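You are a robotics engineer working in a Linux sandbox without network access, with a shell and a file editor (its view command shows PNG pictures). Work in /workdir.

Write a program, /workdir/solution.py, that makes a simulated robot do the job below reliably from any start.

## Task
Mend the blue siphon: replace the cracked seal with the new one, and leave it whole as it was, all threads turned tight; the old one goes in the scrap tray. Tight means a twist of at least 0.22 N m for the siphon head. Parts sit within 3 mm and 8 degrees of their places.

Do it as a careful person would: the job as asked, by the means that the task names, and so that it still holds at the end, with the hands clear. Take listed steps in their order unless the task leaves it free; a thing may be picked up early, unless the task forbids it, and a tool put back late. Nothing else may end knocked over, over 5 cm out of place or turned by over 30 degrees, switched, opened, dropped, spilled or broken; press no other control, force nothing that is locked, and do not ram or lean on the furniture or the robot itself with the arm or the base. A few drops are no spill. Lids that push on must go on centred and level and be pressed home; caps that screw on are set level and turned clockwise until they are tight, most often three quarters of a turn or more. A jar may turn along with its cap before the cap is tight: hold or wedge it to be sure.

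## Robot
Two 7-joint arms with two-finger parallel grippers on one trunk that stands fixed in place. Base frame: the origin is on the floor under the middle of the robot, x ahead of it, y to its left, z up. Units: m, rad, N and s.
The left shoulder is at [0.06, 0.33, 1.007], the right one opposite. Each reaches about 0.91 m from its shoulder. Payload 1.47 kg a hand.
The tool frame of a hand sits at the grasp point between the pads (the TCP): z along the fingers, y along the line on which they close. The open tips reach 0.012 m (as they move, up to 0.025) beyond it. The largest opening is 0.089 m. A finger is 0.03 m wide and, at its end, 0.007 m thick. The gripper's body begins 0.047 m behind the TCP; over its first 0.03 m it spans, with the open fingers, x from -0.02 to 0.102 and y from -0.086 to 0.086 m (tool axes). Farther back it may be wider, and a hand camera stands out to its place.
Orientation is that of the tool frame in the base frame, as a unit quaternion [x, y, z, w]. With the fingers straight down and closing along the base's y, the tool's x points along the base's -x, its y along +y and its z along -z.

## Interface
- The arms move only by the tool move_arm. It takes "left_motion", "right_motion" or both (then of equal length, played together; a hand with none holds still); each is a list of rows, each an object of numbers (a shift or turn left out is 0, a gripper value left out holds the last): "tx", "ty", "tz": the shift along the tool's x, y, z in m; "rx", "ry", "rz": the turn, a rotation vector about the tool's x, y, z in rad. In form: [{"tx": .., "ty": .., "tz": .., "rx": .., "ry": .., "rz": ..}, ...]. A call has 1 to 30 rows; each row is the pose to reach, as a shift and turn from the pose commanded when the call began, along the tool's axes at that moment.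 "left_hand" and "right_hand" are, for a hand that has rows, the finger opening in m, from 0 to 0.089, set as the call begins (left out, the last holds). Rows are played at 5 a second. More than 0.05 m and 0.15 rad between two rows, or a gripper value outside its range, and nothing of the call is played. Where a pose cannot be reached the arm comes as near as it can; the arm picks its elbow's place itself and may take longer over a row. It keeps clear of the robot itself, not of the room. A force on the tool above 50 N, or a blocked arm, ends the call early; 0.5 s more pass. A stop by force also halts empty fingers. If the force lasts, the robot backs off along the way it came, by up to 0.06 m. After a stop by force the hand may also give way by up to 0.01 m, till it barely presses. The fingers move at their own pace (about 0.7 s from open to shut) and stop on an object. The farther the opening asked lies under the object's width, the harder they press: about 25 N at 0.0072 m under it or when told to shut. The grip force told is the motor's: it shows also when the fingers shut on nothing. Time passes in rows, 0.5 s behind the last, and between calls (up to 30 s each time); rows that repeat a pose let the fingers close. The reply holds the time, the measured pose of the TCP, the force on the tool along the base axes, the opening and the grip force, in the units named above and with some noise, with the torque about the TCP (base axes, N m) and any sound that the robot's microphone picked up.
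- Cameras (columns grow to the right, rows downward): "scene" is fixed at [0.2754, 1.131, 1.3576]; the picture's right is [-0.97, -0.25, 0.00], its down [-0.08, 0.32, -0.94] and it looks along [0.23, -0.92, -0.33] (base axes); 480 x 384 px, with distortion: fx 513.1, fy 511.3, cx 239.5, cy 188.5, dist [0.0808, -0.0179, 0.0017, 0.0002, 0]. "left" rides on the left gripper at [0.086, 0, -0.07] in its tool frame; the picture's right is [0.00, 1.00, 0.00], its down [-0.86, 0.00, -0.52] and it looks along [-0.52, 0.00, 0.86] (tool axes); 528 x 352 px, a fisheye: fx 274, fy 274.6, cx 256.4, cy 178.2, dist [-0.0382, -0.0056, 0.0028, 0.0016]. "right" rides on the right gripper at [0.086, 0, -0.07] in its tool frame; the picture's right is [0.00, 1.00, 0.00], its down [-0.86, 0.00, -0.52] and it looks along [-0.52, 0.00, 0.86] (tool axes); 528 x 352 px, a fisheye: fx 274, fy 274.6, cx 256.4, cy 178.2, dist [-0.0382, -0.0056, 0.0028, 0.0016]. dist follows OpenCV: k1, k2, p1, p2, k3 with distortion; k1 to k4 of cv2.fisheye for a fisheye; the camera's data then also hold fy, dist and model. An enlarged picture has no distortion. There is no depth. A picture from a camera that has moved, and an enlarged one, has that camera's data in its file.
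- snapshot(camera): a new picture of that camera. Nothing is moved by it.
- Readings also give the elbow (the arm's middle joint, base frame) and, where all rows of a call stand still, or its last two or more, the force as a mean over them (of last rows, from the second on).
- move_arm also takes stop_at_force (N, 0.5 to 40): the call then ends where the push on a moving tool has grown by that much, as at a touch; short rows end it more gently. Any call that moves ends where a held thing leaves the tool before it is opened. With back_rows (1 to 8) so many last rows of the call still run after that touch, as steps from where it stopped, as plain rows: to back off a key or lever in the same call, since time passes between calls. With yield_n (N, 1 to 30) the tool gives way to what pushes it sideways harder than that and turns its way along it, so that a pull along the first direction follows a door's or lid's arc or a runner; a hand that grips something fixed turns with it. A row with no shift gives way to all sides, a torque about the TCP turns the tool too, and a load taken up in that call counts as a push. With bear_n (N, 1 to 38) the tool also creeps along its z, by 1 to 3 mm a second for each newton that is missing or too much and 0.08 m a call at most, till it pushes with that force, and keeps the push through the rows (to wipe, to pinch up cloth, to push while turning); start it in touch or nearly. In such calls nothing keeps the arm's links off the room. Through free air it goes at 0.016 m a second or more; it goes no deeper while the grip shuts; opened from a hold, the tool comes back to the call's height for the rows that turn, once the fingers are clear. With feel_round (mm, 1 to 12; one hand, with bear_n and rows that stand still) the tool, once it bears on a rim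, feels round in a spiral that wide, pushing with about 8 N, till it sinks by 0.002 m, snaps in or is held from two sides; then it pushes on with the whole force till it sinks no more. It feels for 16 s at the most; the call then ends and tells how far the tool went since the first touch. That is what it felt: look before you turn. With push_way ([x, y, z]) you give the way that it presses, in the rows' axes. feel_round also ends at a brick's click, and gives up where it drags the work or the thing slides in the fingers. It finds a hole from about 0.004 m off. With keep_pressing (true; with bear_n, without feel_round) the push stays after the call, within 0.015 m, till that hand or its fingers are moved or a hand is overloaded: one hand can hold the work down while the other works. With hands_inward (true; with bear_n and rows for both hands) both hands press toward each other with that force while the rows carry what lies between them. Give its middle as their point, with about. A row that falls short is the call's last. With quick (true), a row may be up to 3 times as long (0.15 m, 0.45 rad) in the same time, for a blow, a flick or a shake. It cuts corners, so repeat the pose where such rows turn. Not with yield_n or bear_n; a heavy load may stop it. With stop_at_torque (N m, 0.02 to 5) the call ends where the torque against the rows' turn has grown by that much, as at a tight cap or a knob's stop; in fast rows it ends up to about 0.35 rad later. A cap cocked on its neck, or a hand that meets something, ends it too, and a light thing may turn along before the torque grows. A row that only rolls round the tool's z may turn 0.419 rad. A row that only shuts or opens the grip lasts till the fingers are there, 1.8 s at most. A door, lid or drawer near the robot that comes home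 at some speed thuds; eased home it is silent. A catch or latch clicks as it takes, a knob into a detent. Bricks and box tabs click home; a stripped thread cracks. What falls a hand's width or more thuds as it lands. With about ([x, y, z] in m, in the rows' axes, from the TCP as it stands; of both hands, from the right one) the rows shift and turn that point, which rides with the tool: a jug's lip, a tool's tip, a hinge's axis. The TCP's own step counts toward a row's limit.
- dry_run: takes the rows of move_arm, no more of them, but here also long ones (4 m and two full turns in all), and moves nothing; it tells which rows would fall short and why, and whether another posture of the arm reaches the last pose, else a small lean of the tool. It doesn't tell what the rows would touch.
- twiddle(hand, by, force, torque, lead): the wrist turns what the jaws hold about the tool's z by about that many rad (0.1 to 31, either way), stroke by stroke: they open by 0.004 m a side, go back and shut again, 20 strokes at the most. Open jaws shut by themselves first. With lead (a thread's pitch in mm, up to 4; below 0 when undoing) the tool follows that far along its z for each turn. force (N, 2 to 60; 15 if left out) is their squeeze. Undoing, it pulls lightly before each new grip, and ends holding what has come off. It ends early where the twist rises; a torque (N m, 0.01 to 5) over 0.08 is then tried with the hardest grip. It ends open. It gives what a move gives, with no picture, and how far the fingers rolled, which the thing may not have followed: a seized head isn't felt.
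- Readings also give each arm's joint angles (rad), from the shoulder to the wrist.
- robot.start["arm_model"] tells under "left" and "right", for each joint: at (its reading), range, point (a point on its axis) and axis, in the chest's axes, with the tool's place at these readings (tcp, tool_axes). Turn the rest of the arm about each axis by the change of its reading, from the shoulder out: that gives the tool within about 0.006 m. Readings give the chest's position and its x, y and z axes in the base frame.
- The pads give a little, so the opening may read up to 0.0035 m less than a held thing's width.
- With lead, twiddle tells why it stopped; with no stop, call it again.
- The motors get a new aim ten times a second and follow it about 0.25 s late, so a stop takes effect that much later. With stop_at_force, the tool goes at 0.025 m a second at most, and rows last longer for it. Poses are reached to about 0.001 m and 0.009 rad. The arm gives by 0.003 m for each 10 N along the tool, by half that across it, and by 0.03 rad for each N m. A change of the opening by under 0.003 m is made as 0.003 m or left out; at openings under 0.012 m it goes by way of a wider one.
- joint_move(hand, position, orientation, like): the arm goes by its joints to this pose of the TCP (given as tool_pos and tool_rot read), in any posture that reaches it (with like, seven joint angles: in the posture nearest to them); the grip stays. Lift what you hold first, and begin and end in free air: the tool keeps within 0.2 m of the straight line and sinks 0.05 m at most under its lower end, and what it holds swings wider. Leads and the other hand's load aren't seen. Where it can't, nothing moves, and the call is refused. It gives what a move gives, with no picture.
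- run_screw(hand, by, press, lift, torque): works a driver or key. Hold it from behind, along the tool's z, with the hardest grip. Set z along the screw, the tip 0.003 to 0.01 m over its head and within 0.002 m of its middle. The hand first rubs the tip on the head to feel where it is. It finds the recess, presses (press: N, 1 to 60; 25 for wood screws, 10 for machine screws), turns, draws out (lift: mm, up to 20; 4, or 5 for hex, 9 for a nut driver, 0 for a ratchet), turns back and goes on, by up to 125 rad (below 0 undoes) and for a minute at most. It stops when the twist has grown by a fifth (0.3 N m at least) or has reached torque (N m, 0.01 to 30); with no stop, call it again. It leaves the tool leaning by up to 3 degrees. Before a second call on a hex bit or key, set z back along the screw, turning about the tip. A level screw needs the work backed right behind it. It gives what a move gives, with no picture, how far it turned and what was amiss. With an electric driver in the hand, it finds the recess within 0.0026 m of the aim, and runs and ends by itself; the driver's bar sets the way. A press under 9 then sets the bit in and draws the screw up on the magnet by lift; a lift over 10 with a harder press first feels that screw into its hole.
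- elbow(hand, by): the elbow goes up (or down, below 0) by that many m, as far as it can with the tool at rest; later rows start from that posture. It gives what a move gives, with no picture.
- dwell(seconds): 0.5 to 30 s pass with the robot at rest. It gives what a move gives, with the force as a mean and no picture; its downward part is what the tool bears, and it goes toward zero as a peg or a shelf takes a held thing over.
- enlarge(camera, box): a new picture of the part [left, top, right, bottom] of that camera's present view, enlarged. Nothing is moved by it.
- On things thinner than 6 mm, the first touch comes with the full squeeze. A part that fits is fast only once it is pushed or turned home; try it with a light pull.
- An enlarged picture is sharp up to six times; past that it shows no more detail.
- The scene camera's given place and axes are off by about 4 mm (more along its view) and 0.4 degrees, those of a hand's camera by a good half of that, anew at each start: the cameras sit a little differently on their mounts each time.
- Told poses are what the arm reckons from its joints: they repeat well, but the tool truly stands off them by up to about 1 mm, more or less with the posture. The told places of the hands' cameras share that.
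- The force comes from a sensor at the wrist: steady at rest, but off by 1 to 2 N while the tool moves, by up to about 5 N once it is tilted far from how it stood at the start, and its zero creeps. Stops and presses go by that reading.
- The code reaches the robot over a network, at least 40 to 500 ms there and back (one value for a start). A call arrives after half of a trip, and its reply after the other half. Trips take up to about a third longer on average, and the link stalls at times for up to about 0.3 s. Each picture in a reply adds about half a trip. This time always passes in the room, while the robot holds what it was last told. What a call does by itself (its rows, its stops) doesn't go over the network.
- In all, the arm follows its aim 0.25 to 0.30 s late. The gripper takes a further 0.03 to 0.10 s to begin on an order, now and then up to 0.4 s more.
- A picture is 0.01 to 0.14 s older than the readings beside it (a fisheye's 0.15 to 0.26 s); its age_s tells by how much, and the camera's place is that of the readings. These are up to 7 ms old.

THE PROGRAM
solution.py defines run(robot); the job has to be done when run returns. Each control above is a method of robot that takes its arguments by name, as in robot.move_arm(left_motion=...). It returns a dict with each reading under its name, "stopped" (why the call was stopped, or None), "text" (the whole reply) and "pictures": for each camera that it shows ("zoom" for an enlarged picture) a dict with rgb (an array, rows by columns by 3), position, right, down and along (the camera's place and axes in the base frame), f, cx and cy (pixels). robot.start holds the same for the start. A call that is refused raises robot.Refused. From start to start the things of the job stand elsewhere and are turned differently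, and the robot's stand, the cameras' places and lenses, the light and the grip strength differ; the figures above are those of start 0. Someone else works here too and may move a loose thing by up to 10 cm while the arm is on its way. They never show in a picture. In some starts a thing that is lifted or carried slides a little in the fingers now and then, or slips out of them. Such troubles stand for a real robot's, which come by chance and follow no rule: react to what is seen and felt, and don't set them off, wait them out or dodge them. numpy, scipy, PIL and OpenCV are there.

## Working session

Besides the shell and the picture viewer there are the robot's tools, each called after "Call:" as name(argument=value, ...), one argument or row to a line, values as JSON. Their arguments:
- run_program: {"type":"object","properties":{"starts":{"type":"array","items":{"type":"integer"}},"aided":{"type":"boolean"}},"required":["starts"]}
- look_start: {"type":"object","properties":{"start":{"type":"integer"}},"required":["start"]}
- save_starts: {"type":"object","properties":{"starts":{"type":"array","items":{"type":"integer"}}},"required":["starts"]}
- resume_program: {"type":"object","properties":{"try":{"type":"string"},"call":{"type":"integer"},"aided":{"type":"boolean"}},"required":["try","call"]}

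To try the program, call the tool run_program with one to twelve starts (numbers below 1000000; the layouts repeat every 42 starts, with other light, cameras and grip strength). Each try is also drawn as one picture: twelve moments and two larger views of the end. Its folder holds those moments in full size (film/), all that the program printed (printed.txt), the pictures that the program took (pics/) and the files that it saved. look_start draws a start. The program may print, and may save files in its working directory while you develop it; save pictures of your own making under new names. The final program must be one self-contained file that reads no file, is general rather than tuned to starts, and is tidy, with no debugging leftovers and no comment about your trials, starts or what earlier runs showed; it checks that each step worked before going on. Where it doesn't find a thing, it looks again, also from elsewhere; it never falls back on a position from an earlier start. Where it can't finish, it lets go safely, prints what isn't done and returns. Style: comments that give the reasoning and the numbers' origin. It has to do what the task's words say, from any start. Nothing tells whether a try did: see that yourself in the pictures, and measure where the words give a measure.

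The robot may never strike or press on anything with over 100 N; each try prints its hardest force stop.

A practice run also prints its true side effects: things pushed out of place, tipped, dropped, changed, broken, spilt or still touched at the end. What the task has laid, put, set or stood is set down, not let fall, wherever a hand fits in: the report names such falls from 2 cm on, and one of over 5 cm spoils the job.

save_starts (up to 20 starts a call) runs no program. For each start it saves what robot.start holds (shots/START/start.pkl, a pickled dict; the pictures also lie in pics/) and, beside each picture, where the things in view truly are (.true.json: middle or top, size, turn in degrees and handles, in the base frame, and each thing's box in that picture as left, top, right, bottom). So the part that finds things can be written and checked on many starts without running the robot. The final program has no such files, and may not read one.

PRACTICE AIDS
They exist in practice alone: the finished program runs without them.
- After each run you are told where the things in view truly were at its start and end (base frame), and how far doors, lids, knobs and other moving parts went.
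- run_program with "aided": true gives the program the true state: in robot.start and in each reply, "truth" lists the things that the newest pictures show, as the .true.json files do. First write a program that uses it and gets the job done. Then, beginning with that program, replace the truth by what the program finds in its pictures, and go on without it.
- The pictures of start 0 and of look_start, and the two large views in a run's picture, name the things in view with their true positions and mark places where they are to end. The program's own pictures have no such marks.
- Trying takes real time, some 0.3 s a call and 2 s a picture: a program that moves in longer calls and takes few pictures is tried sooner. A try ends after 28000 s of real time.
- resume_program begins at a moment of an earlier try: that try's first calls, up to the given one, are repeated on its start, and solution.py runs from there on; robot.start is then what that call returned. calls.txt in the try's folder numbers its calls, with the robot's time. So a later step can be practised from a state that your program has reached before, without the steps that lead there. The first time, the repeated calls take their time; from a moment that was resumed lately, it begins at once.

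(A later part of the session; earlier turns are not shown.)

```bash
cd /workdir; cat src/p1_base.py src/p2_view.py
```

```text
"""Mend the blue siphon: swap its cracked seal for the new one.

The head is unscrewed and set aside, the brass valve that stands in the seal is set aside, the cracked seal
goes into the scrap tray, and the siphon is put together again as its instruction board shows: seal (stem
down), valve, head. One hand holds the flask's neck while the other turns the head.

Lengths are in m, angles in rad, places in the base frame unless a comment says otherwise.
"""
from collections import namedtuple
from contextlib import suppress
from dataclasses import dataclass, replace
from itertools import product

import cv2
import numpy as np
from scipy.spatial.transform import Rotation

DEG = np.pi / 180
UP = np.array([0.0, 0.0, 1.0])


class Unfinished(Exception):
    """The job can't be taken any further; the message says why."""


class Dropped(Exception):
    """A part has slipped out of the fingers."""


def wrap(angle):
    return (angle + np.pi) % (2 * np.pi) - np.pi


def heading(angle):
    return np.array([np.cos(angle), np.sin(angle)])


def bearing(vector):
    return np.arctan2(vector[1], vector[0])


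def yaw_of(axes):
    """The turn about the vertical of a frame whose y axis is about level."""
    return np.arctan2(-axes[0, 1], axes[1, 1])


def at(xy, z):
    """Points with these ground coordinates at height z."""
    xy = np.asarray(xy, float)[..., :2]
    xy, z = np.broadcast_arrays(xy, np.asarray(z, float)[..., None])
    return np.concatenate([xy, z[..., :1]], axis=-1)


def apart(a, b):
    return float(np.hypot(a[0] - b[0], a[1] - b[1]))


# ---------------------------------------------------------------------------------------------------------
# The things. Their sizes are measured on enlarged pictures of them; their places are always looked up.
# ---------------------------------------------------------------------------------------------------------
TABLE = 0.74                      # height of the table top
LINER = TABLE + 0.004             # and of the floors of the dish and the tray
FLASK_RADIUS = 0.042
NECK_GRIP = TABLE + 0.145         # the neck is bare from 0.126 to 0.163 up, and a finger is 0.03 wide
NECK_WIDTH = 0.042
PITCH = 0.003                     # of the head's thread
THREAD = 1074 * DEG               # from where the thread starts to where the head is tight
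STIFFNESS = 0.0135 / DEG          # N m: how the twist rises as the head comes to bear on the seal
TIGHT = 0.31                      # N m: the 0.22 asked, the thread's own drag of 0.04, and 0.05 for the sensor
LOOSE = PITCH * THREAD / (2 * np.pi)        # so it stands this much higher on the thread's start
# Twelve times in a turn, the seal snags in the neck: there a jog can make it spring up and throw the valve
# off. One such turn is where it lies square to the flask, so it is set in midway between two of them.
SNAG = 30 * DEG


def turned(*profile):
    """The corners of a round piece, from pairs of radius and height in mm."""
    circle = heading(np.arange(0, 360, 7.5) * DEG).T
    return np.concatenate([at(radius * circle, height) for radius, height in profile]) / 1000


def bar(width, *profile):
    """The corners of a flat piece, from its side view in mm."""
    return np.array([(x, side * width / 2, z) for x, z in profile for side in (-1, 1)]) / 1000


@dataclass(eq=False)
class Thing:
    """Heights count from the thing's foot, except seat. The head's x axis points along its spout."""
    name: str
    shape: dict             # convex pieces, listed under the tone that sets them off from their surroundings
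    radius: float
    top: float              # height of the edge by which it is located
    face: dict = None       # all that shows of it from above, where that isn't its shape
    yaws: tuple = (0,)      # the turns (degrees) at which it looks different
    leans: tuple = ()       # the leans (degrees) at which to look for it when it doesn't stand upright
    seat: float = 0.0       # height of its foot when it is home in the flask
    catch: float = 0.0      # it stops more than this short of its seat when it lands on the edge there
    band: float = 0.0       # the height at which it is gripped
    width: float = 0.0      # what the opening reads on it, lightly gripped
    gape: float = 0.0       # the opening on the way down

    def corners(self):
        return np.concatenate([piece for pieces in self.shape.values() for piece in pieces] + [np.zeros((1, 3))])

    # What it means when the thing stops so far short of its seat. It may have slid down in the fingers by 0.005.
    def is_home(self, short):
        return -0.005 < short <= self.catch

    def is_on_edge(self, short):
        return self.catch < short < self.catch + 0.007


HEAD = Thing("head", {"red": [bar(13.6, (1.7, 70.4), (-51.3, 63.9), (-51, 59.5), (3.5, 65.3)),
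                              bar(13.6, (-51.3, 63.9), (-56.8, 53.9), (-55.5, 51.6), (-51, 59.5))],
                      "grey": [turned((24.3, 20), (24.3, 49), (23.4, 54), (22.3, 58), (19.5, 61), (10, 65))]},
             radius=0.026, top=0.052, yaws=range(0, 360, 10), leans=(-30, -15, 15, 30),
             seat=TABLE + 0.163, catch=0.005, band=0.0235, width=0.0488, gape=0.076)
VALVE = Thing("valve", {"yellow": [turned((5.2, 0), (5.9, 2), (5.9, 6)), turned((10.2, 6), (10.2, 17.9), (4, 19.6)),
                                   turned((4, 19), (4, 25))]},
              radius=0.0105, top=0.018, face={"yellow": [turned((10.35, 17), (10.35, 17.8))]}, leans=(20, 53, 90, 133),
              seat=TABLE + 0.183, catch=0.0035, band=0.012, width=0.0208, gape=0.044)
NEW_SEAL = Thing("new seal", {"red": [turned((10.5, 0), (10.5, 7)), turned((16.8, 7), (16.8, 17.5))]},
                 radius=0.017, top=0.018, leans=(20, 47, 90, 180),
                 seat=TABLE + 0.171, catch=0.005, band=0.012, width=0.0315, gape=0.052)
OLD_SEAL = replace(NEW_SEAL, name="cracked seal", shape={"dark": NEW_SEAL.shape["red"]})
# The neck is located by the black hole in the floor of its bore, which is sharper than its chamfered rim.
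NECK = Thing("flask", {"bright": [turned((19.55, 14.5), (19.55, 15))]}, radius=0.02, top=0.0058,
             face={"dark": [turned((3.9, 5.7), (3.9, 5.8))]}, seat=HEAD.seat)
TRAY = Thing("scrap tray", {"yellow": [bar(100, (-50, 27), (-50, 28), (50, 28), (50, 27))]},
             radius=0.071, top=0.028, yaws=range(0, 90, 5))
MENDED = [NECK, NEW_SEAL, VALVE, HEAD]          # from the bottom up


class Lie(namedtuple("Lie", "foot axes")):
    """How a thing lies: the place of its foot, and its axes."""

    def place(self, points):
        return self.foot + np.asarray(points) @ self.axes.T

    def shifted(self, by):
        return Lie(self.foot + by, self.axes)

    @property
    def upright(self):
        return self.axes[2, 2] > np.cos(8 * DEG)


def resting(thing, xy, floor, yaw=0.0, lean=0.0):
    """The lie that leans toward yaw, with the gripped band over xy and the lowest corner on the floor."""
    axes = Rotation.from_euler("yz", [lean, yaw]).as_matrix()
    return Lie(at(xy[:2] - thing.band * axes[:2, 2], floor - (thing.corners() @ axes[2]).min()), axes)


def middle(thing, lie):
    return lie.place(thing.band * UP)


def floor_of(thing, lie):
    return lie.place(thing.corners())[:, 2].min()


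# ---------------------------------------------------------------------------------------------------------
# Pictures
# ---------------------------------------------------------------------------------------------------------
# Hue range (degrees) and saturation range of each paint. Sun and shade change a paint's brightness tenfold
# but these only a little, so brightness is left out.
PAINTS = {
    "red": (-20, 21, 0.60, 1.0),
    "yellow": (33, 57, 0.60, 1.0),
    "flask": (198, 234, 0.66, 1.0),
    "table": (183, 226, 0.20, 0.66),
}


def paint_mask(rgb, paint):
    hue, saturation, value = cv2.split(cv2.cvtColor(rgb.astype(np.float32) / 255, cv2.COLOR_RGB2HSV))
    low, high, pale, deep = PAINTS[paint]
    # Below 4 % of full brightness the grain decides the hue.
    return ((hue - low) % 360 <= high - low) & (saturation >= pale) & (saturation <= deep) & (value > 0.04)


class View:
    """A picture with its camera. shift corrects the camera's told place."""

    def __init__(self, picture, shift=(0.0, 0.0, 0.0)):
        self.picture = picture
        self.rgb = np.asarray(picture["rgb"])
        self.position = np.array(picture["position"], float) + shift
        u, _, vt = np.linalg.svd(np.array([picture["right"], picture["down"], picture["along"]], float).T)
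        self.axes = u @ vt

    def project(self, points):
        """Pixels of points; those behind the camera come out far outside the picture."""
        x, y, z = np.moveaxis((np.asarray(points, float) - self.position) @ self.axes, -1, 0)
        model, k = self.picture.get("model"), self.picture.get("dist")
        if model == "fisheye":
            r = np.hypot(x, y) + 1e-12
            t = np.arctan2(r, z)
            scale = t * (1 + k[0] * t**2 + k[1] * t**4 + k[2] * t**6 + k[3] * t**8) / r
            u, v, valid = x * scale, y * scale, t < 1.0          # the lens goes black beyond 1 rad
        else:
            valid = z > 0.5 * np.hypot(x, y)
            u, v = x / np.where(valid, z, 1), y / np.where(valid, z, 1)
            if model == "radial":
                r2 = u * u + v * v
                gain = 1 + k[0] * r2 + k[1] * r2**2 + k[4] * r2**3
                u, v = (u * gain + 2 * k[2] * u * v + k[3] * (r2 + 2 * u * u),
                        v * gain + k[2] * (r2 + 2 * v * v) + 2 * k[3] * u * v)
        f = self.picture["f"]
        pixels = np.stack([f * u + self.picture["cx"], self.picture.get("fy", f) * v + self.picture["cy"]], -1)
        return np.where(valid[..., None], pixels, -1e3)

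    def sees(self, points):
        pixels = self.project(points)
        return ((pixels >= 0) & (pixels <= np.array(self.rgb.shape[1::-1]) - 1)).all(-1)

    def sample(self, points, image=None):
        """Values of the picture, or of an image made from it, at a 2-d array of points; 0 where unseen."""
        image = self.rgb if image is None else image
        pixels = self.project(points).astype(np.float32)
        return cv2.remap(image.astype(np.float32), pixels[..., 0], pixels[..., 1], cv2.INTER_LINEAR)

    def share(self, paint, points):
        return self.sample(points, paint_mask(self.rgb, paint))


def square(centre, half, cell):
    """Ground coordinates of a square of cells: x grows along the first index, y along the second."""
    steps = np.arange(-half, half + cell / 2, cell)
    return np.stack(np.meshgrid(centre[0] + steps, centre[1] + steps, indexing="ij"), -1)


def ring_mean(image, inner, outer, cell):
    """For each cell, the image's mean between two distances from it."""
    distance = np.linalg.norm(square((0, 0), np.ceil(outer / cell) * cell, cell), axis=-1)
    kernel = ((distance >= inner) & (distance <= outer)).astype(np.float32)
    return cv2.filter2D(image.astype(np.float32), -1, kernel / kernel.sum(), borderType=cv2.BORDER_CONSTANT)


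def peak(score, cells):
    index = np.unravel_index(np.argmax(score), score.shape)
    return cells[index], float(score[index])


# ---------------------------------------------------------------------------------------------------------
# Finding things from afar. Each view is laid onto level planes; a thing lies where the views agree.
# ---------------------------------------------------------------------------------------------------------
CELL = 0.004
FIELD = square((0.58, 0.0), 0.42, CELL)         # all of the table that the arms can reach


def spot_flask(views):
    """The flask's axis: deep blue fills its body in every view, and ends at its sides."""
    score = np.zeros(FIELD.shape[:2])
    for view in views:
        blue = paint_mask(view.rgb, "flask")
        away = FIELD - view.position[:2]
        across = away[..., ::-1] * [-1, 1] / (np.linalg.norm(away, axis=-1, keepdims=True) + 1e-9)
        weights = {-0.055: -0.5, -0.03: 1, 0.0: 1, 0.03: 1, 0.055: -0.5}
        heights = (0.03, 0.05, 0.07, 0.09)
        seen = sum(weight * view.sample(at(FIELD + offset * across, TABLE + z), blue)
                   for offset, weight in weights.items() for z in heights) / (3 * len(heights))
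        # The root favours a place that all views support over one that a single view fills.
        score += np.sqrt(np.clip(seen, 0, 1))
    place, best = peak(cv2.GaussianBlur(score, (0, 0), 1.5), FIELD)
    return place if best > 1.15 else None


def bare_table(views, flask):
    """Cells that show the table's paint in a view that isn't looking at them through the flask."""
    votes = np.zeros(FIELD.shape[:2])
    for view in views:
        hidden = np.zeros(votes.shape, bool)
        for z in np.arange(0.0, 0.14, 0.02):
            crossing = FIELD + (view.position[:2] - FIELD) * z / (view.position[2] - TABLE)
            hidden |= np.linalg.norm(crossing - flask, axis=-1) < FLASK_RADIUS + 0.008
        votes += (view.share("table", at(FIELD, TABLE)) > 0.5) & ~hidden
    bare = cv2.morphologyEx((votes > 0).astype(np.uint8), cv2.MORPH_OPEN, np.ones((3, 3), np.uint8))
    labels = cv2.connectedComponents(bare, connectivity=4)[1]
    around = labels[(np.linalg.norm(FIELD - flask, axis=-1) < 0.15) & (bare > 0)]
    return labels == np.bincount(around).argmax() if around.size else bare > 0


def spot_board(bare):
    """The x of the instruction board's foot: behind it, only narrow strips of the table show."""
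    widths = bare.sum(axis=1)
    rows = np.flatnonzero(widths > 0.4 * widths.max())
    return FIELD[rows[-1], 0, 0] - 0.02          # the board may stand askew by that much


def spot_tray(views, bare):
    """The middle of the yellow tray, which is 0.1 wide and 0.028 high."""
    yellow = [view.share("yellow", at(FIELD, TABLE + 0.014)) for view in views]
    agreed = np.minimum(sum(yellow), 2) / 2
    score = ring_mean(agreed, 0, 0.05, CELL) - ring_mean(agreed, 0.07, 0.085, CELL)
    place, best = peak(score * (ring_mean(bare, 0.07, 0.1, CELL) > 0.2), FIELD)
    return place if best > 0.4 else None


def spot_new_seal(views, bare):
    """A red ring at table level, seen twice. The board's red drawings have no table around them."""
    scores = []
    for view in views:
        red = view.share("red", at(FIELD, TABLE + 0.016))
        scores.append(np.clip(ring_mean(red, 0, 0.017, CELL) - 2 * ring_mean(red, 0.028, 0.04, CELL), 0, 1))
    second = np.sort(scores, axis=0)[-2]
    place, best = peak(second * (ring_mean(bare, 0.05, 0.1, CELL) > 0.2), FIELD)
    return place if best > 0.3 else None


def dish_yaw(views, dish):
    """The turn of the square dish, to about a degree: four times the slope's bearing is the same on all sides."""
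    ground = square(dish, 0.07, 0.001)
    distance = np.linalg.norm(ground - dish, axis=-1)
    rim = (distance > 0.034) & (distance < 0.058)
    total = 0
    for view in views:
        dx, dy = np.gradient(cv2.GaussianBlur(view.share("table", at(ground, TABLE + 0.008)), (0, 0), 2))
        total += np.sum(((dx**2 + dy**2) * np.exp(4j * np.arctan2(dy, dx)))[rim])
    return np.angle(total) / 4
```

```bash
cd /workdir; cat src/p3_fine.py src/p4_arm.py
```

```text
# ---------------------------------------------------------------------------------------------------------
# Measuring things from close by: a model's outline is laid onto the edges in the picture.
# ---------------------------------------------------------------------------------------------------------
# A tone is the least of some weighted sums of log red, log green, log blue and 1. Logarithms make it the same
# in sun and shade; the weights make the step from the surroundings to the thing about 1 or more.
TONES = {"red": [(2, -2, 0, 0)], "yellow": [(0, 2, -2, 0), (-3, 3, 0, 2.4)], "grey": [(3, 0, -3, 0)],
         "dark": [(0, 0, -2, 0), (-2, 0, 0, 1), (3, 0, -3, 2.25)], "bright": [(2, 0, 0, 0)]}
# Steel on the blue table makes such a step too. So an edge counts only where the tone inside it reaches this
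# much: half of what the part's own paint has at its palest.
PALEST = {"red": 0.5, "yellow": 0.6, "dark": 1.0, "grey": -np.inf, "bright": -np.inf}

# The ways a fit may move its model: each row is a shift and a turn, in the base frame.
SLIDE, RISE, SPIN = np.eye(6)[:2], np.eye(6)[2:3], np.eye(6)[5:]


class Patch:
    """The tones that a view shows around a point, laid on the level plane through that point."""

    def __init__(self, view, tones, centre, half, cell):
        self.eye, self.level, self.cell = view.position, centre[2], cell
        grid = square(centre, half, cell).transpose(1, 0, 2)
        self.corner = grid[0, 0]
        blur = max(0.5 * cell * view.picture["f"] / np.linalg.norm(centre - self.eye), 0.8)
        # 4 % of full brightness is added so that the grain in dark places doesn't count.
        logs = cv2.GaussianBlur(np.log(view.rgb.astype(np.float32) / 255 + 0.04), (0, 0), blur)
        logs = np.where(view.sees(at(grid, self.level))[..., None], view.sample(at(grid, self.level), logs), np.nan)
        self.images = {tone: np.min([logs @ np.float32(form[:3]) + form[3] for form in TONES[tone]], axis=0)
                       for tone in tones}

    def flat(self, points):
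        rays = points - self.eye
        return (self.eye[:2] + rays[..., :2] / rays[..., 2:] * (self.level - self.eye[2]) - self.corner) / self.cell

    def outline(self, pieces, lie, spacing):
        """Points on the pieces' common outline, their outward directions in the patch, and their weights.

        Lower edges weigh less: seen at a glancing angle, the wall above them mirrors what lies around it.
        """
        solids = [lie.place(piece) for piece in pieces]
        flats = [self.flat(solid).astype(np.float32) for solid in solids]
        hulls = [cv2.convexHull(flat, returnPoints=False)[:, 0] for flat in flats]
        found = []
        for solid, flat, hull in zip(solids, flats, hulls):
            ring = np.r_[hull, hull[0]]
            sides = np.diff(flat[ring], axis=0)
            marks = np.r_[0, np.cumsum(np.linalg.norm(sides, axis=1))]
            along = np.arange(spacing / 2 / self.cell, marks[-1], spacing / self.cell)
            side = sides[np.searchsorted(marks, along) - 1]
            normals = side[:, ::-1] * [1, -1] / np.linalg.norm(side, axis=1, keepdims=True)
            points = np.stack([np.interp(along, marks, values) for values in solid[ring].T], axis=1)
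            weights = np.where(points[:, 2] > solid[:, 2].mean() - 0.005, 1.0, 0.25)
            free = [all(cv2.pointPolygonTest(f[h], tuple(pixel), False) < 0 for f, h in zip(flats, hulls))
                    for pixel in self.flat(points) + normals * 0.0005 / self.cell]
            found.append((points[free], normals[free], weights[free]))
        return map(np.concatenate, zip(*found))


def extent(shape, lie):
    """The middle of a shape as it lies, and its radius about that."""
    points = lie.place(np.concatenate([piece for pieces in shape.values() for piece in pieces]))
    centre = (points.min(axis=0) + points.max(axis=0)) / 2
    return centre, np.linalg.norm(points - centre, axis=1).max()


def match(view, shape, lies, reach, count=1):
    """Shift each lie over level ground, by up to reach, to where most of its outline is on edges.

    Returns pairs of that share and the lie, the best first; for each lie, count such places.
    """
    cell, band = 0.001, 2           # the tone is compared 2 mm inside and outside the outline
    centre, size = extent(shape, lies[0])
    patch = Patch(view, shape, centre, reach + 3 * size + 0.04, cell)
    n = round(reach / cell)
    shifts = square((0, 0), n * cell, cell).transpose(1, 0, 2)
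    results = []
    for lie in lies:
        score, total = np.zeros(shifts.shape[:2], np.float32), 0.0
        for tone, pieces in shape.items():
            points, normals, weights = patch.outline(pieces, lie, 0.002)
            pairs = patch.flat(points)[:, None] + np.array([[-band], [band]]) * normals[:, None]
            for pair, weight in zip(np.rint(pairs).astype(int), weights):
                inner, outer = (patch.images[tone][v - n:v + n + 1, u - n:u + n + 1] for u, v in pair)
                score += weight * np.fmin(np.fmax(inner - outer, 0), 1) * (inner > PALEST[tone])
            total += weights.sum()
        score = cv2.GaussianBlur(score / total, (0, 0), 1.0)
        # What lies above the patch's plane is nearer to the camera, so it moves by less.
        scale = (patch.eye[2] - points[:, 2].mean()) / (patch.eye[2] - patch.level)
        for _ in range(count):
            shift, best = peak(score, shifts)
            results.append((best, lie.shifted(at(shift * scale, 0.0))))
            score[np.linalg.norm(shifts - shift, axis=-1) < 2 * size] = 0
    return sorted(results, key=lambda result: -result[0])


def settle(view, shape, lie, *freedoms):
    """Draw the outline onto the nearest edges.

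    Returns the share of the outline that ends within 0.4 mm of an edge, and the lie.
    """
    cell, freedoms = 0.0002, np.concatenate(freedoms)
    centre, size = extent(shape, lie)
    patch = Patch(view, shape, centre, 1.3 * size + 0.012, cell)
    for reach in (0.003, 0.002, 0.001, 0.001):
        pivot = extent(shape, lie)[0]
        offsets = np.arange(-round(reach / cell) - 1, round(reach / cell) + 2)
        found = []
        for tone, pieces in shape.items():
            points, normals, weights = patch.outline(pieces, lie, 0.0006)
            pixels = patch.flat(points)
            probes = (pixels[:, None] + offsets[:, None] * normals[:, None]).astype(np.float32)
            profile = cv2.remap(patch.images[tone], probes[..., 0], probes[..., 1], cv2.INTER_LINEAR,
                                borderMode=cv2.BORDER_REPLICATE)
            fall = np.fmax(profile[:, :-2] - profile[:, 2:], 0) * (profile > PALEST[tone]).any(axis=1)[:, None]
            fall *= np.abs(np.arange(fall.shape[1]) - fall.argmax(axis=1)[:, None]) <= 2
            steps = fall.sum(axis=1) / 2
            misses = cell * (fall @ offsets[1:-1]) / (2 * steps + 1e-9)
            speeds = freedoms[:, None, :3] + np.cross(freedoms[:, None, 3:], points - pivot)
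            slopes = ((patch.flat(points + 1e-5 * speeds) - pixels) * normals).sum(axis=-1).T * cell / 1e-5
            found.append((slopes, misses, np.minimum(steps, 1), weights))
        slopes, misses, steps, weights = map(np.concatenate, zip(*found))
        amounts = np.zeros(len(freedoms))
        for spread in np.geomspace(reach, 0.0002, 8):        # edges of other things count less and less
            trust = np.sqrt(weights * steps / (1 + ((misses - slopes @ amounts) / spread)**2))
            amounts = np.linalg.lstsq(slopes * trust[:, None], misses * trust, rcond=1e-4)[0]
        shift, turn = np.split(amounts @ freedoms, 2)
        if np.linalg.norm(shift) > 0.015 or np.linalg.norm(turn) > 0.6:      # there is no such thing here
            return 0.0, lie
        turn = Rotation.from_rotvec(turn).as_matrix()
        lie = Lie(pivot + turn @ (lie.foot - pivot) + shift, turn @ lie.axes)
    return np.average((np.abs(misses - slopes @ amounts) < 0.0004) & (steps > 0.25), weights=weights), lie


def recognise(view, thing, guess, reach):
    """How the thing lies, if it is within reach of the guess, else None. Its height comes from its size."""
    xy, floor, face = middle(thing, guess), floor_of(thing, guess), thing.face or thing.shape
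    freedoms = [SLIDE] + [SPIN] * (len(thing.yaws) > 1)
    # No picture tells the turn of a round part, so it keeps that of the guess.
    lies = [resting(thing, xy, floor, yaw_of(guess.axes) + yaw * DEG) for yaw in thing.yaws]
    score, rough = match(view, face, lies, reach)[0]
    share, lie = settle(view, face, rough, *freedoms)
    if thing.leans:         # with its height free, an outline may also swell onto the edge of what lies under it
        free_share, free = settle(view, face, rough, *freedoms, RISE)
        if free_share > share - 0.05 and abs(free.foot[2] - floor) < 0.015:
            share, lie = free_share, free
    fits = [(share if score > 0.4 else 0.0, lie)]
    # Nine tenths of a round part's outline lie on edges, but only seven tenths of the head's, which is partly
    # grey on grey. With a quarter less, the thing may have tipped.
    if thing.leans and fits[0][0] < (0.55 if thing is HEAD else 0.68):
        for lean in thing.leans:
            lies = [resting(thing, xy, floor, yaw * DEG, lean * DEG) for yaw in range(0, 360, 15)]
            for score, lie in match(view, thing.shape, lies, reach)[:4]:
                # A round part looks the same however it is turned about its own axis.
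                turns = np.c_[np.zeros((3, 3)), lie.axes.T][:3 if thing is HEAD else 2]
                share, tipped = settle(view, thing.shape, lie, SLIDE, turns)
                if score > 0.4 and not tipped.upright:
                    fits.append((share - 0.1, tipped))          # it has more ways to fit by chance
    share, lie = max(fits, key=lambda fit: fit[0])
    if share < (0.35 if thing in (HEAD, TRAY) else 0.5):
        return None
    if thing is not HEAD and not lie.upright:       # a round part: let its x axis lie the way it leans
        axis = lie.axes[:, 2]
        lie = resting(thing, middle(thing, lie), floor, bearing(axis), np.arccos(np.clip(axis[2], -1, 1)))
    return lie


def levelled(view, thing, lie, floor):
    """The lie, moved along the line of sight until it rests on a floor of this height."""
    ray = lie.place(thing.top * UP) - view.position
    return lie.shifted(ray * (floor - floor_of(thing, lie)) / ray[2])


# ---------------------------------------------------------------------------------------------------------
# The arms
# ---------------------------------------------------------------------------------------------------------
# A pose of the TCP. At tilt 0 the fingers point down and the hand's camera looks along the bearing yaw;
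# tilt leans the hand about the line on which the fingers close, so that a round part stays upright in them.
# At tilt -90 degrees the fingers are level and point along yaw, with the camera underneath.
# yaw is not wrapped, because the last joint has only one turn: it says which way round the wrist is wound.
Pose = namedtuple("Pose", "pos yaw tilt")

CAMERA = np.array([0.086, 0.0, -0.07])      # in the tool frame
ARM_SPAN = 0.648                            # shoulder to wrist at full stretch, by robot.start["arm_model"]
WRIST_BACK, WRIST_SIDE = 0.247, 0.076       # the wrist lies so far behind the TCP and beside the tool's axis
ROW_TURN = 0.14                             # the rows' limit is 0.15 rad
FELL_SHORT = "the arm fell short"


def tool_axes(yaw, tilt=0.0):
    c, s = np.cos(yaw), np.sin(yaw)
    return np.array([[-c, -s, 0], [-s, c, 0], [0, 0, -1.0]]) @ Rotation.from_rotvec([0, tilt, 0]).as_matrix()


def raised(pose, by):
    return pose._replace(pos=pose.pos + by * UP)


def between(a, b, share):
    return Pose(*(x + (y - x) * share for x, y in zip(a, b)))


def tip_length(opening):
    """How far the finger tips reach beyond the TCP: they swing on links of 0.055, so 0.012 to 0.025."""
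    return np.sqrt(0.055**2 - (opening / 2 - 0.009)**2) - 0.030


class Arm:
    """One arm, driven by poses in the base frame.

    Rows count from the pose last commanded, which no reply tells. So that pose is reckoned here (aim_pos,
    aim_axes), and drawn toward the measured one after each free move: the next move then makes up for
    what friction and rounding have left over.
    """

    def __init__(self, robot, side):
        self.robot, self.side = robot, side
        self.sign = 1 if side == "left" else -1
        self.shoulder = np.array([0.06, 0.33 * self.sign, 1.007])
        self.read(robot.start)
        self.aim_pos, self.aim_axes = self.pos, self.axes
        self.opening = self.width
        self.pose = Pose(self.pos, self.wound(self.pos, self.measured_yaw(0.0)), 0.0)
        self.load = None            # the part in the fingers
        self.grip = None            # and how it lies in the tool frame
        self.camera_error = None    # tool frame; known once the camera has seen a thing from two sides

    def read(self, reply):
        self.pos = np.array(reply[self.side + "_tool_pos"], float)
        self.axes = Rotation.from_quat(reply[self.side + "_tool_rot"]).as_matrix()
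        self.joints = np.array(reply[self.side + "_joint angles"], float)
        self.twist = reply[self.side + "_ft_torque"][2]               # against a clockwise turn
        self.width = reply[self.side + "_grip_width"]
        self.gripping = reply[self.side + "_gripper_force"] > 2       # empty fingers read under 0.5 N

    def measured_yaw(self, near):
        return near + wrap(yaw_of(self.axes) - near)

    def hold(self, part, lie):
        """Note a part as gripped. The pads have drawn it to the middle between them."""
        grip = Lie(self.axes.T @ (lie.foot - self.pos), self.axes.T @ lie.axes)
        self.load, self.grip = part, grip.shifted([0, -middle(part, grip)[1], 0])

    def carried(self):
        return Lie(self.pos + self.axes @ self.grip.foot, self.axes @ self.grip.axes)

    # What the arm can do ---------------------------------------------------------------------------------

    def yaw_range(self, pos, margin=20 * DEG):
        """The last joint stops where the camera comes round between the hand and the shoulder."""
        middle = bearing(pos - self.shoulder) + self.sign * np.pi
        return middle - np.pi + margin, middle + np.pi - margin

    def wound(self, pos, yaw):
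        """The same yaw, as the wrist has to be wound for it."""
        middle = np.mean(self.yaw_range(pos))
        return middle + wrap(yaw - middle)

    def slack(self, pose):
        """How much farther the arm could stretch."""
        along = tool_axes(pose.yaw, pose.tilt)[:, 2]
        way = pose.pos - WRIST_BACK * along - self.shoulder
        lengthwise = way @ along
        return ARM_SPAN - np.hypot(lengthwise, np.linalg.norm(way - lengthwise * along) - WRIST_SIDE)

    def within_reach(self, pose):
        """The pose, drawn in toward the shoulder as far as the arm needs."""
        inward = at(heading(bearing(self.shoulder - pose.pos)), 0.0)
        for _ in range(3):
            pose = pose._replace(pos=pose.pos + inward * max(0.0, 0.006 - self.slack(pose)))
        return pose

    # Moving ----------------------------------------------------------------------------------------------

    def play(self, poses, opening=None, **options):
        """One call of move_arm through these poses. Returns why it stopped early, or None."""
        rows = [np.r_[self.aim_axes.T @ (pose.pos - self.aim_pos),
                      Rotation.from_matrix(self.aim_axes.T @ tool_axes(pose.yaw, pose.tilt)).as_rotvec()]
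                for pose in poses]
        options[self.side + "_motion"] = [dict(zip(("tx", "ty", "tz", "rx", "ry", "rz"), map(float, row)))
                                          for row in rows]
        if opening is not None:
            options[self.side + "_hand"] = self.opening = float(opening)
        reply = self.robot.move_arm(**options)
        self.read(reply)
        first, last = self.pose, poses[-1]
        stopped = reply["stopped"]
        if stopped or np.linalg.norm(self.pos - last.pos) > 0.008:
            yaw = self.measured_yaw((first.yaw + last.yaw) / 2)
            tilt = np.arctan2(self.axes[2, 0], -self.axes[2, 2])
            self.pose, self.aim_pos, self.aim_axes = Pose(self.pos, yaw, tilt), self.pos, self.axes
            stopped = stopped or FELL_SHORT
        else:
            self.pose, self.aim_pos, self.aim_axes = last, last.pos, tool_axes(last.yaw, last.tilt)
        if self.load and ("left the tool" in (stopped or "") or not self.gripping):
            raise Dropped(f"the {self.load.name} has slipped out of the fingers")
        return stopped

    def go(self, goal, step=0.035, free=True, opening=None, **options):
        """Go straight to a pose. free: nothing pushes on the tool, so its reading shows the aim's error."""
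        start = self.pose
        turn = np.hypot(goal.yaw - start.yaw, goal.tilt - start.tilt)
        count = int(np.ceil(max(np.linalg.norm(goal.pos - start.pos) / step, turn / ROW_TURN, 1e-9)))
        poses = [self.within_reach(between(start, goal, i / count)) for i in range(1, count)] + [goal]
        # 20 rows turn by less than half a turn, beyond which a rotation vector is ambiguous.
        size = int(np.ceil(count / np.ceil(count / (20 if turn > 2.8 else 30))))
        for first in range(0, count, size):
            stopped = self.play(poses[first:first + size], opening if first == 0 else None, **options)
            if stopped:
                return stopped
        if free:
            self.aim_pos = self.aim_pos + 0.6 * (self.pos - self.aim_pos)
            error = Rotation.from_matrix(self.axes @ self.aim_axes.T).as_rotvec()
            self.aim_axes = Rotation.from_rotvec(0.4 * error).as_matrix() @ self.aim_axes
        return None

    @property
    def twisted(self):
        """Joints 1 and 3 drift in opposite ways when the elbow passes over the shoulder. They end at 3.05,
        and in that posture reaching out by 0.15 m takes joint 1 another 0.7 rad on."""
        return abs(self.joints[0]) > 2.3 or abs(self.joints[2]) > 2.9

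    def untwist(self):
        """Swing into the plain posture, with shoulder, elbow and wrist in one upright plane. Needs free air."""
        pose = self.pose
        like = [-self.sign * bearing(pose.pos - self.shoulder), 0.4, 0.0, 1.6, 0.0, 1.3,
                self.sign * (pose.yaw - np.mean(self.yaw_range(pose.pos)))]
        turn = Rotation.from_matrix(tool_axes(pose.yaw, pose.tilt))
        self.read(self.robot.joint_move(hand=self.side, position=pose.pos.tolist(),
                                        orientation=turn.as_quat().tolist(), like=np.array(like).tolist()))
        self.aim_pos, self.aim_axes = self.pos, self.axes

    def fingers(self, opening):
        """Set the opening with the arm at rest; the fingers need up to 1.1 s, four rows and the pause after."""
        self.opening = float(opening)
        order = {self.side + "_motion": [dict(tx=0.0)] * 4, self.side + "_hand": self.opening}
        for _ in range(2):          # a jolt may stop the call, and the fingers with it
            reply = self.robot.move_arm(**order)
            self.read(reply)
            if not reply["stopped"]:
                break
            self.aim_pos, self.aim_axes = self.pos, self.axes

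    def feel_round(self, radius, push):
        """Let the tool feel for an opening under its load; it stays wherever that leaves it."""
        self.read(self.robot.move_arm(**{self.side + "_motion": [dict(tx=0.0)] * 3},
                                      feel_round=1000 * radius, bear_n=push))
        self.pose, self.aim_pos, self.aim_axes = self.pose._replace(pos=self.pos), self.pos, self.axes

    # Looking ---------------------------------------------------------------------------------------------

    def camera_shift(self):
        return np.zeros(3) if self.camera_error is None else self.axes @ self.camera_error

    def steady(self):
        """A picture is up to 0.26 s older than its readings, and the arm creeps on for about a second."""
        self.read(self.robot.dwell(seconds=0.8))

    def snapshot(self):
        self.steady()
        return View(self.robot.snapshot(camera=self.side)["pictures"][self.side], self.camera_shift())

    def close_up(self, point, radius):
        """An enlarged picture of a ball about this point."""
        lens = dict(self.robot.start["pictures"][self.side])
        # The camera looks 31 degrees inward from the fingers' direction.
        mount = np.array([[0, -0.856, -0.517], [1, 0, 0], [0, -0.517, 0.856]])
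        lens["position"] = self.pos + self.axes @ CAMERA
        lens["right"], lens["down"], lens["along"] = (self.axes @ mount).T
        view = View(lens)
        if not view.sees(point):
            return self.snapshot()
        half = max(lens["f"] * radius / np.linalg.norm(point - view.position), 40)
        size = np.array(view.rgb.shape[1::-1])
        box = np.r_[np.maximum(view.project(point) - half, 0), np.minimum(view.project(point) + half, size)]
        self.steady()
        reply = self.robot.enlarge(camera=self.side, box=[float(edge) for edge in box])
        return View(reply["pictures"]["zoom"], self.camera_shift())


# ---------------------------------------------------------------------------------------------------------
# Room for the hand
# ---------------------------------------------------------------------------------------------------------
Column = namedtuple("Column", "xy radius bottom top")

# Balls (x, y, z, radius in the tool frame) that cover the camera with its strut, the body and the wrist.
BODY_BALLS = [(*CAMERA, 0.026), (0.06, 0, -0.105, 0.02), (-0.045, 0, -0.13, 0.028), (0, 0, -0.2, 0.05),
              (0, 0, -0.25, 0.05)] + [(0, y, z, 0.042) for y in (-0.018, 0.018) for z in (-0.1, -0.15)]


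def hand_balls(opening, load=None, tips=True):
    """Balls that cover the hand and its load; without tips, only what lies behind the fingers."""
    balls = BODY_BALLS + [(0, side * (opening / 2 + 0.022), -0.06, 0.022) for side in (-1, 1)]
    if tips:
        for side in (-1, 1):
            balls.append((0, side * (opening / 2 + 0.012), -0.015, 0.017))
            balls += [(x, side * (opening / 2 + 0.005), tip_length(opening) - 0.008, 0.008) for x in (-0.008, 0.008)]
        if load is HEAD:
            balls += [(0, 0, 0.016, 0.031)] + [(x, 0, z, 0.018) for x in (-0.045, 0.045) for z in (-0.02, 0.005)]
        elif load:
            balls.append((0, 0, 0.0335 - load.radius, load.radius))
    return np.array(balls, float)


def clearance(poses, balls, columns, board):
    """For each pose, the least gap between the balls and the columns or the instruction board."""
    centres = np.array([pose.pos + balls[:, :3] @ tool_axes(pose.yaw, pose.tilt).T for pose in poses])
    # The board's foot runs across the table at x = board; it leans back by more than 25 degrees.
    gaps = (board - centres[..., 0]) * np.cos(25 * DEG) + (centres[..., 2] - TABLE) * np.sin(25 * DEG)
    for column in columns:
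        beside = np.linalg.norm(centres[..., :2] - column.xy, axis=-1) - column.radius
        over = np.maximum(centres[..., 2] - column.top, column.bottom - centres[..., 2])
        outside = np.hypot(np.maximum(beside, 0), np.maximum(over, 0))
        gaps = np.minimum(gaps, outside + np.minimum(np.maximum(beside, over), 0))
    return (gaps - balls[:, 3]).min(axis=1)
```

```bash
cd /workdir; ls runs/061_start102 runs/061_start102/pics | head -120; cat runs/061_start102/printed.txt; sed -n 225,340p runs/061_start102/calls.txt | cut -c1-160
```

```text
runs/061_start102:
calls.txt
film
film.png
pics
printed.txt
solution.py

runs/061_start102/pics:
000_left.json
000_left.png
000_right.json
000_right.png
000_scene.json
000_scene.png
009_zoom.json
009_zoom.png
013_zoom.json
013_zoom.png
017_zoom.json
017_zoom.png
021_zoom.json
021_zoom.png
027_zoom.json
027_zoom.png
035_zoom.json
035_zoom.png
052_zoom.json
052_zoom.png
068_zoom.json
068_zoom.png
083_zoom.json
083_zoom.png
098_zoom.json
098_zoom.png
113_zoom.json
113_zoom.png
144_zoom.json
144_zoom.png
149_zoom.json
149_zoom.png
152_zoom.json
152_zoom.png
169_zoom.json
169_zoom.png
173_zoom.json
173_zoom.png
177_zoom.json
177_zoom.png
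186_zoom.json
186_zoom.png
198_zoom.json
198_zoom.png
201_zoom.json
201_zoom.png
205_zoom.json
205_zoom.png
208_zoom.json
208_zoom.png
219_zoom.json
219_zoom.png
222_zoom.json
222_zoom.png
226_zoom.json
226_zoom.png
229_zoom.json
229_zoom.png
232_zoom.json
232_zoom.png
236_zoom.json
236_zoom.png
239_zoom.json
239_zoom.png
259_zoom.json
259_zoom.png
266_zoom.json
266_zoom.png
271_zoom.json
271_zoom.png
281_zoom.json
281_zoom.png
324_zoom.json
324_zoom.png
328_zoom.json
328_zoom.png
332_zoom.json
332_zoom.png
341_zoom.json
341_zoom.png
372_zoom.json
372_zoom.png
376_zoom.json
376_zoom.png
379_zoom.json
379_zoom.png
389_zoom.json
389_zoom.png
394_zoom.json
394_zoom.png
400_zoom.json
400_zoom.png
474_zoom.json
474_zoom.png
479_zoom.json
479_zoom.png
485_zoom.json
485_zoom.png
499_zoom.json
499_zoom.png
511_zoom.json
511_zoom.png
524_zoom.json
524_zoom.png
536_zoom.json
536_zoom.png
564_zoom.json
564_zoom.png
568_zoom.json
568_zoom.png
571_zoom.json
Stopped: the right arm was stopped on its way: the arm fell short.
Not done: the head back on, tight.
225 464.6 s move_arm
226 466.9 s move_arm
227 468.1 s move_arm
228 469.9 s dwell
229 470.2 s enlarge
230 472.4 s move_arm
231 474.4 s move_arm
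232 476.5 s move_arm
233 478.4 s move_arm
234 480.1 s move_arm
235 482.4 s move_arm
236 484.7 s move_arm
237 486.4 s dwell
238 486.8 s enlarge
239 488.1 s move_arm
240 489.7 s move_arm
241 491.5 s move_arm
242 493.4 s move_arm
243 496.0 s move_arm
244 497.1 s move_arm
245 499.0 s move_arm
246 500.1 s move_arm
247 502.6 s move_arm
248 503.7 s move_arm
249 505.8 s move_arm
250 506.9 s move_arm
251 509.1 s move_arm
252 510.4 s move_arm
253 512.6 s move_arm
254 513.8 s move_arm
255 516.3 s move_arm
256 517.4 s move_arm
257 519.6 s move_arm
258 520.8 s move_arm
259 523.1 s move_arm
260 524.2 s move_arm
261 526.5 s move_arm
262 527.8 s move_arm
263 530.0 s move_arm
264 531.1 s move_arm
265 533.3 s move_arm
266 534.5 s move_arm
267 536.9 s move_arm
268 538.0 s move_arm
269 540.3 s move_arm
270 541.4 s move_arm
271 543.7 s move_arm
272 545.0 s move_arm
273 547.2 s move_arm
274 548.8 s move_arm
275 549.8 s move_arm
276 551.8 s move_arm
277 553.2 s move_arm
278 554.9 s dwell
279 555.2 s enlarge
280 557.6 s move_arm
281 560.1 s move_arm
282 561.8 s dwell
283 562.2 s enlarge
284 564.5 s move_arm
285 566.2 s dwell
286 566.7 s enlarge
287 568.8 s move_arm
288 570.7 s move_arm
289 577.3 s move_arm
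290 579.3 s move_arm
291 581.2 s move_arm
292 584.5 s move_arm
293 587.0 s move_arm
294 588.7 s dwell
295 589.1 s enlarge
296 591.0 s move_arm
297 592.8 s move_arm
298 594.7 s move_arm
299 597.1 s move_arm
300 598.3 s move_arm
301 600.5 s move_arm
302 601.6 s move_arm
303 603.6 s move_arm
304 604.6 s move_arm
305 606.9 s move_arm
306 608.0 s move_arm
307 610.3 s move_arm
308 611.6 s move_arm
309 613.8 s move_arm
310 614.9 s move_arm
311 617.4 s move_arm
312 618.6 s move_arm
313 621.0 s move_arm
314 622.1 s move_arm
315 624.4 s move_arm
316 625.5 s move_arm
317 627.8 s move_arm
318 628.9 s move_arm
319 631.2 s move_arm
320 633.3 s move_arm
321 635.0 s move_arm
322 636.4 s move_arm
323 638.1 s dwell
324 638.5 s enlarge
325 640.9 s move_arm
326 643.8 s move_arm
327 645.6 s dwell
328 645.9 s enlarge
329 650.5 s move_arm
330 652.1 s dwell
331 652.6 s enlarge
332 655.5 s move_arm
333 657.4 s move_arm
334 663.9 s move_arm
335 665.7 s move_arm
336 667.5 s move_arm
337 670.2 s move_arm
338 673.5 s move_arm
339 675.2 s dwell
340 675.6 s enlarge
```

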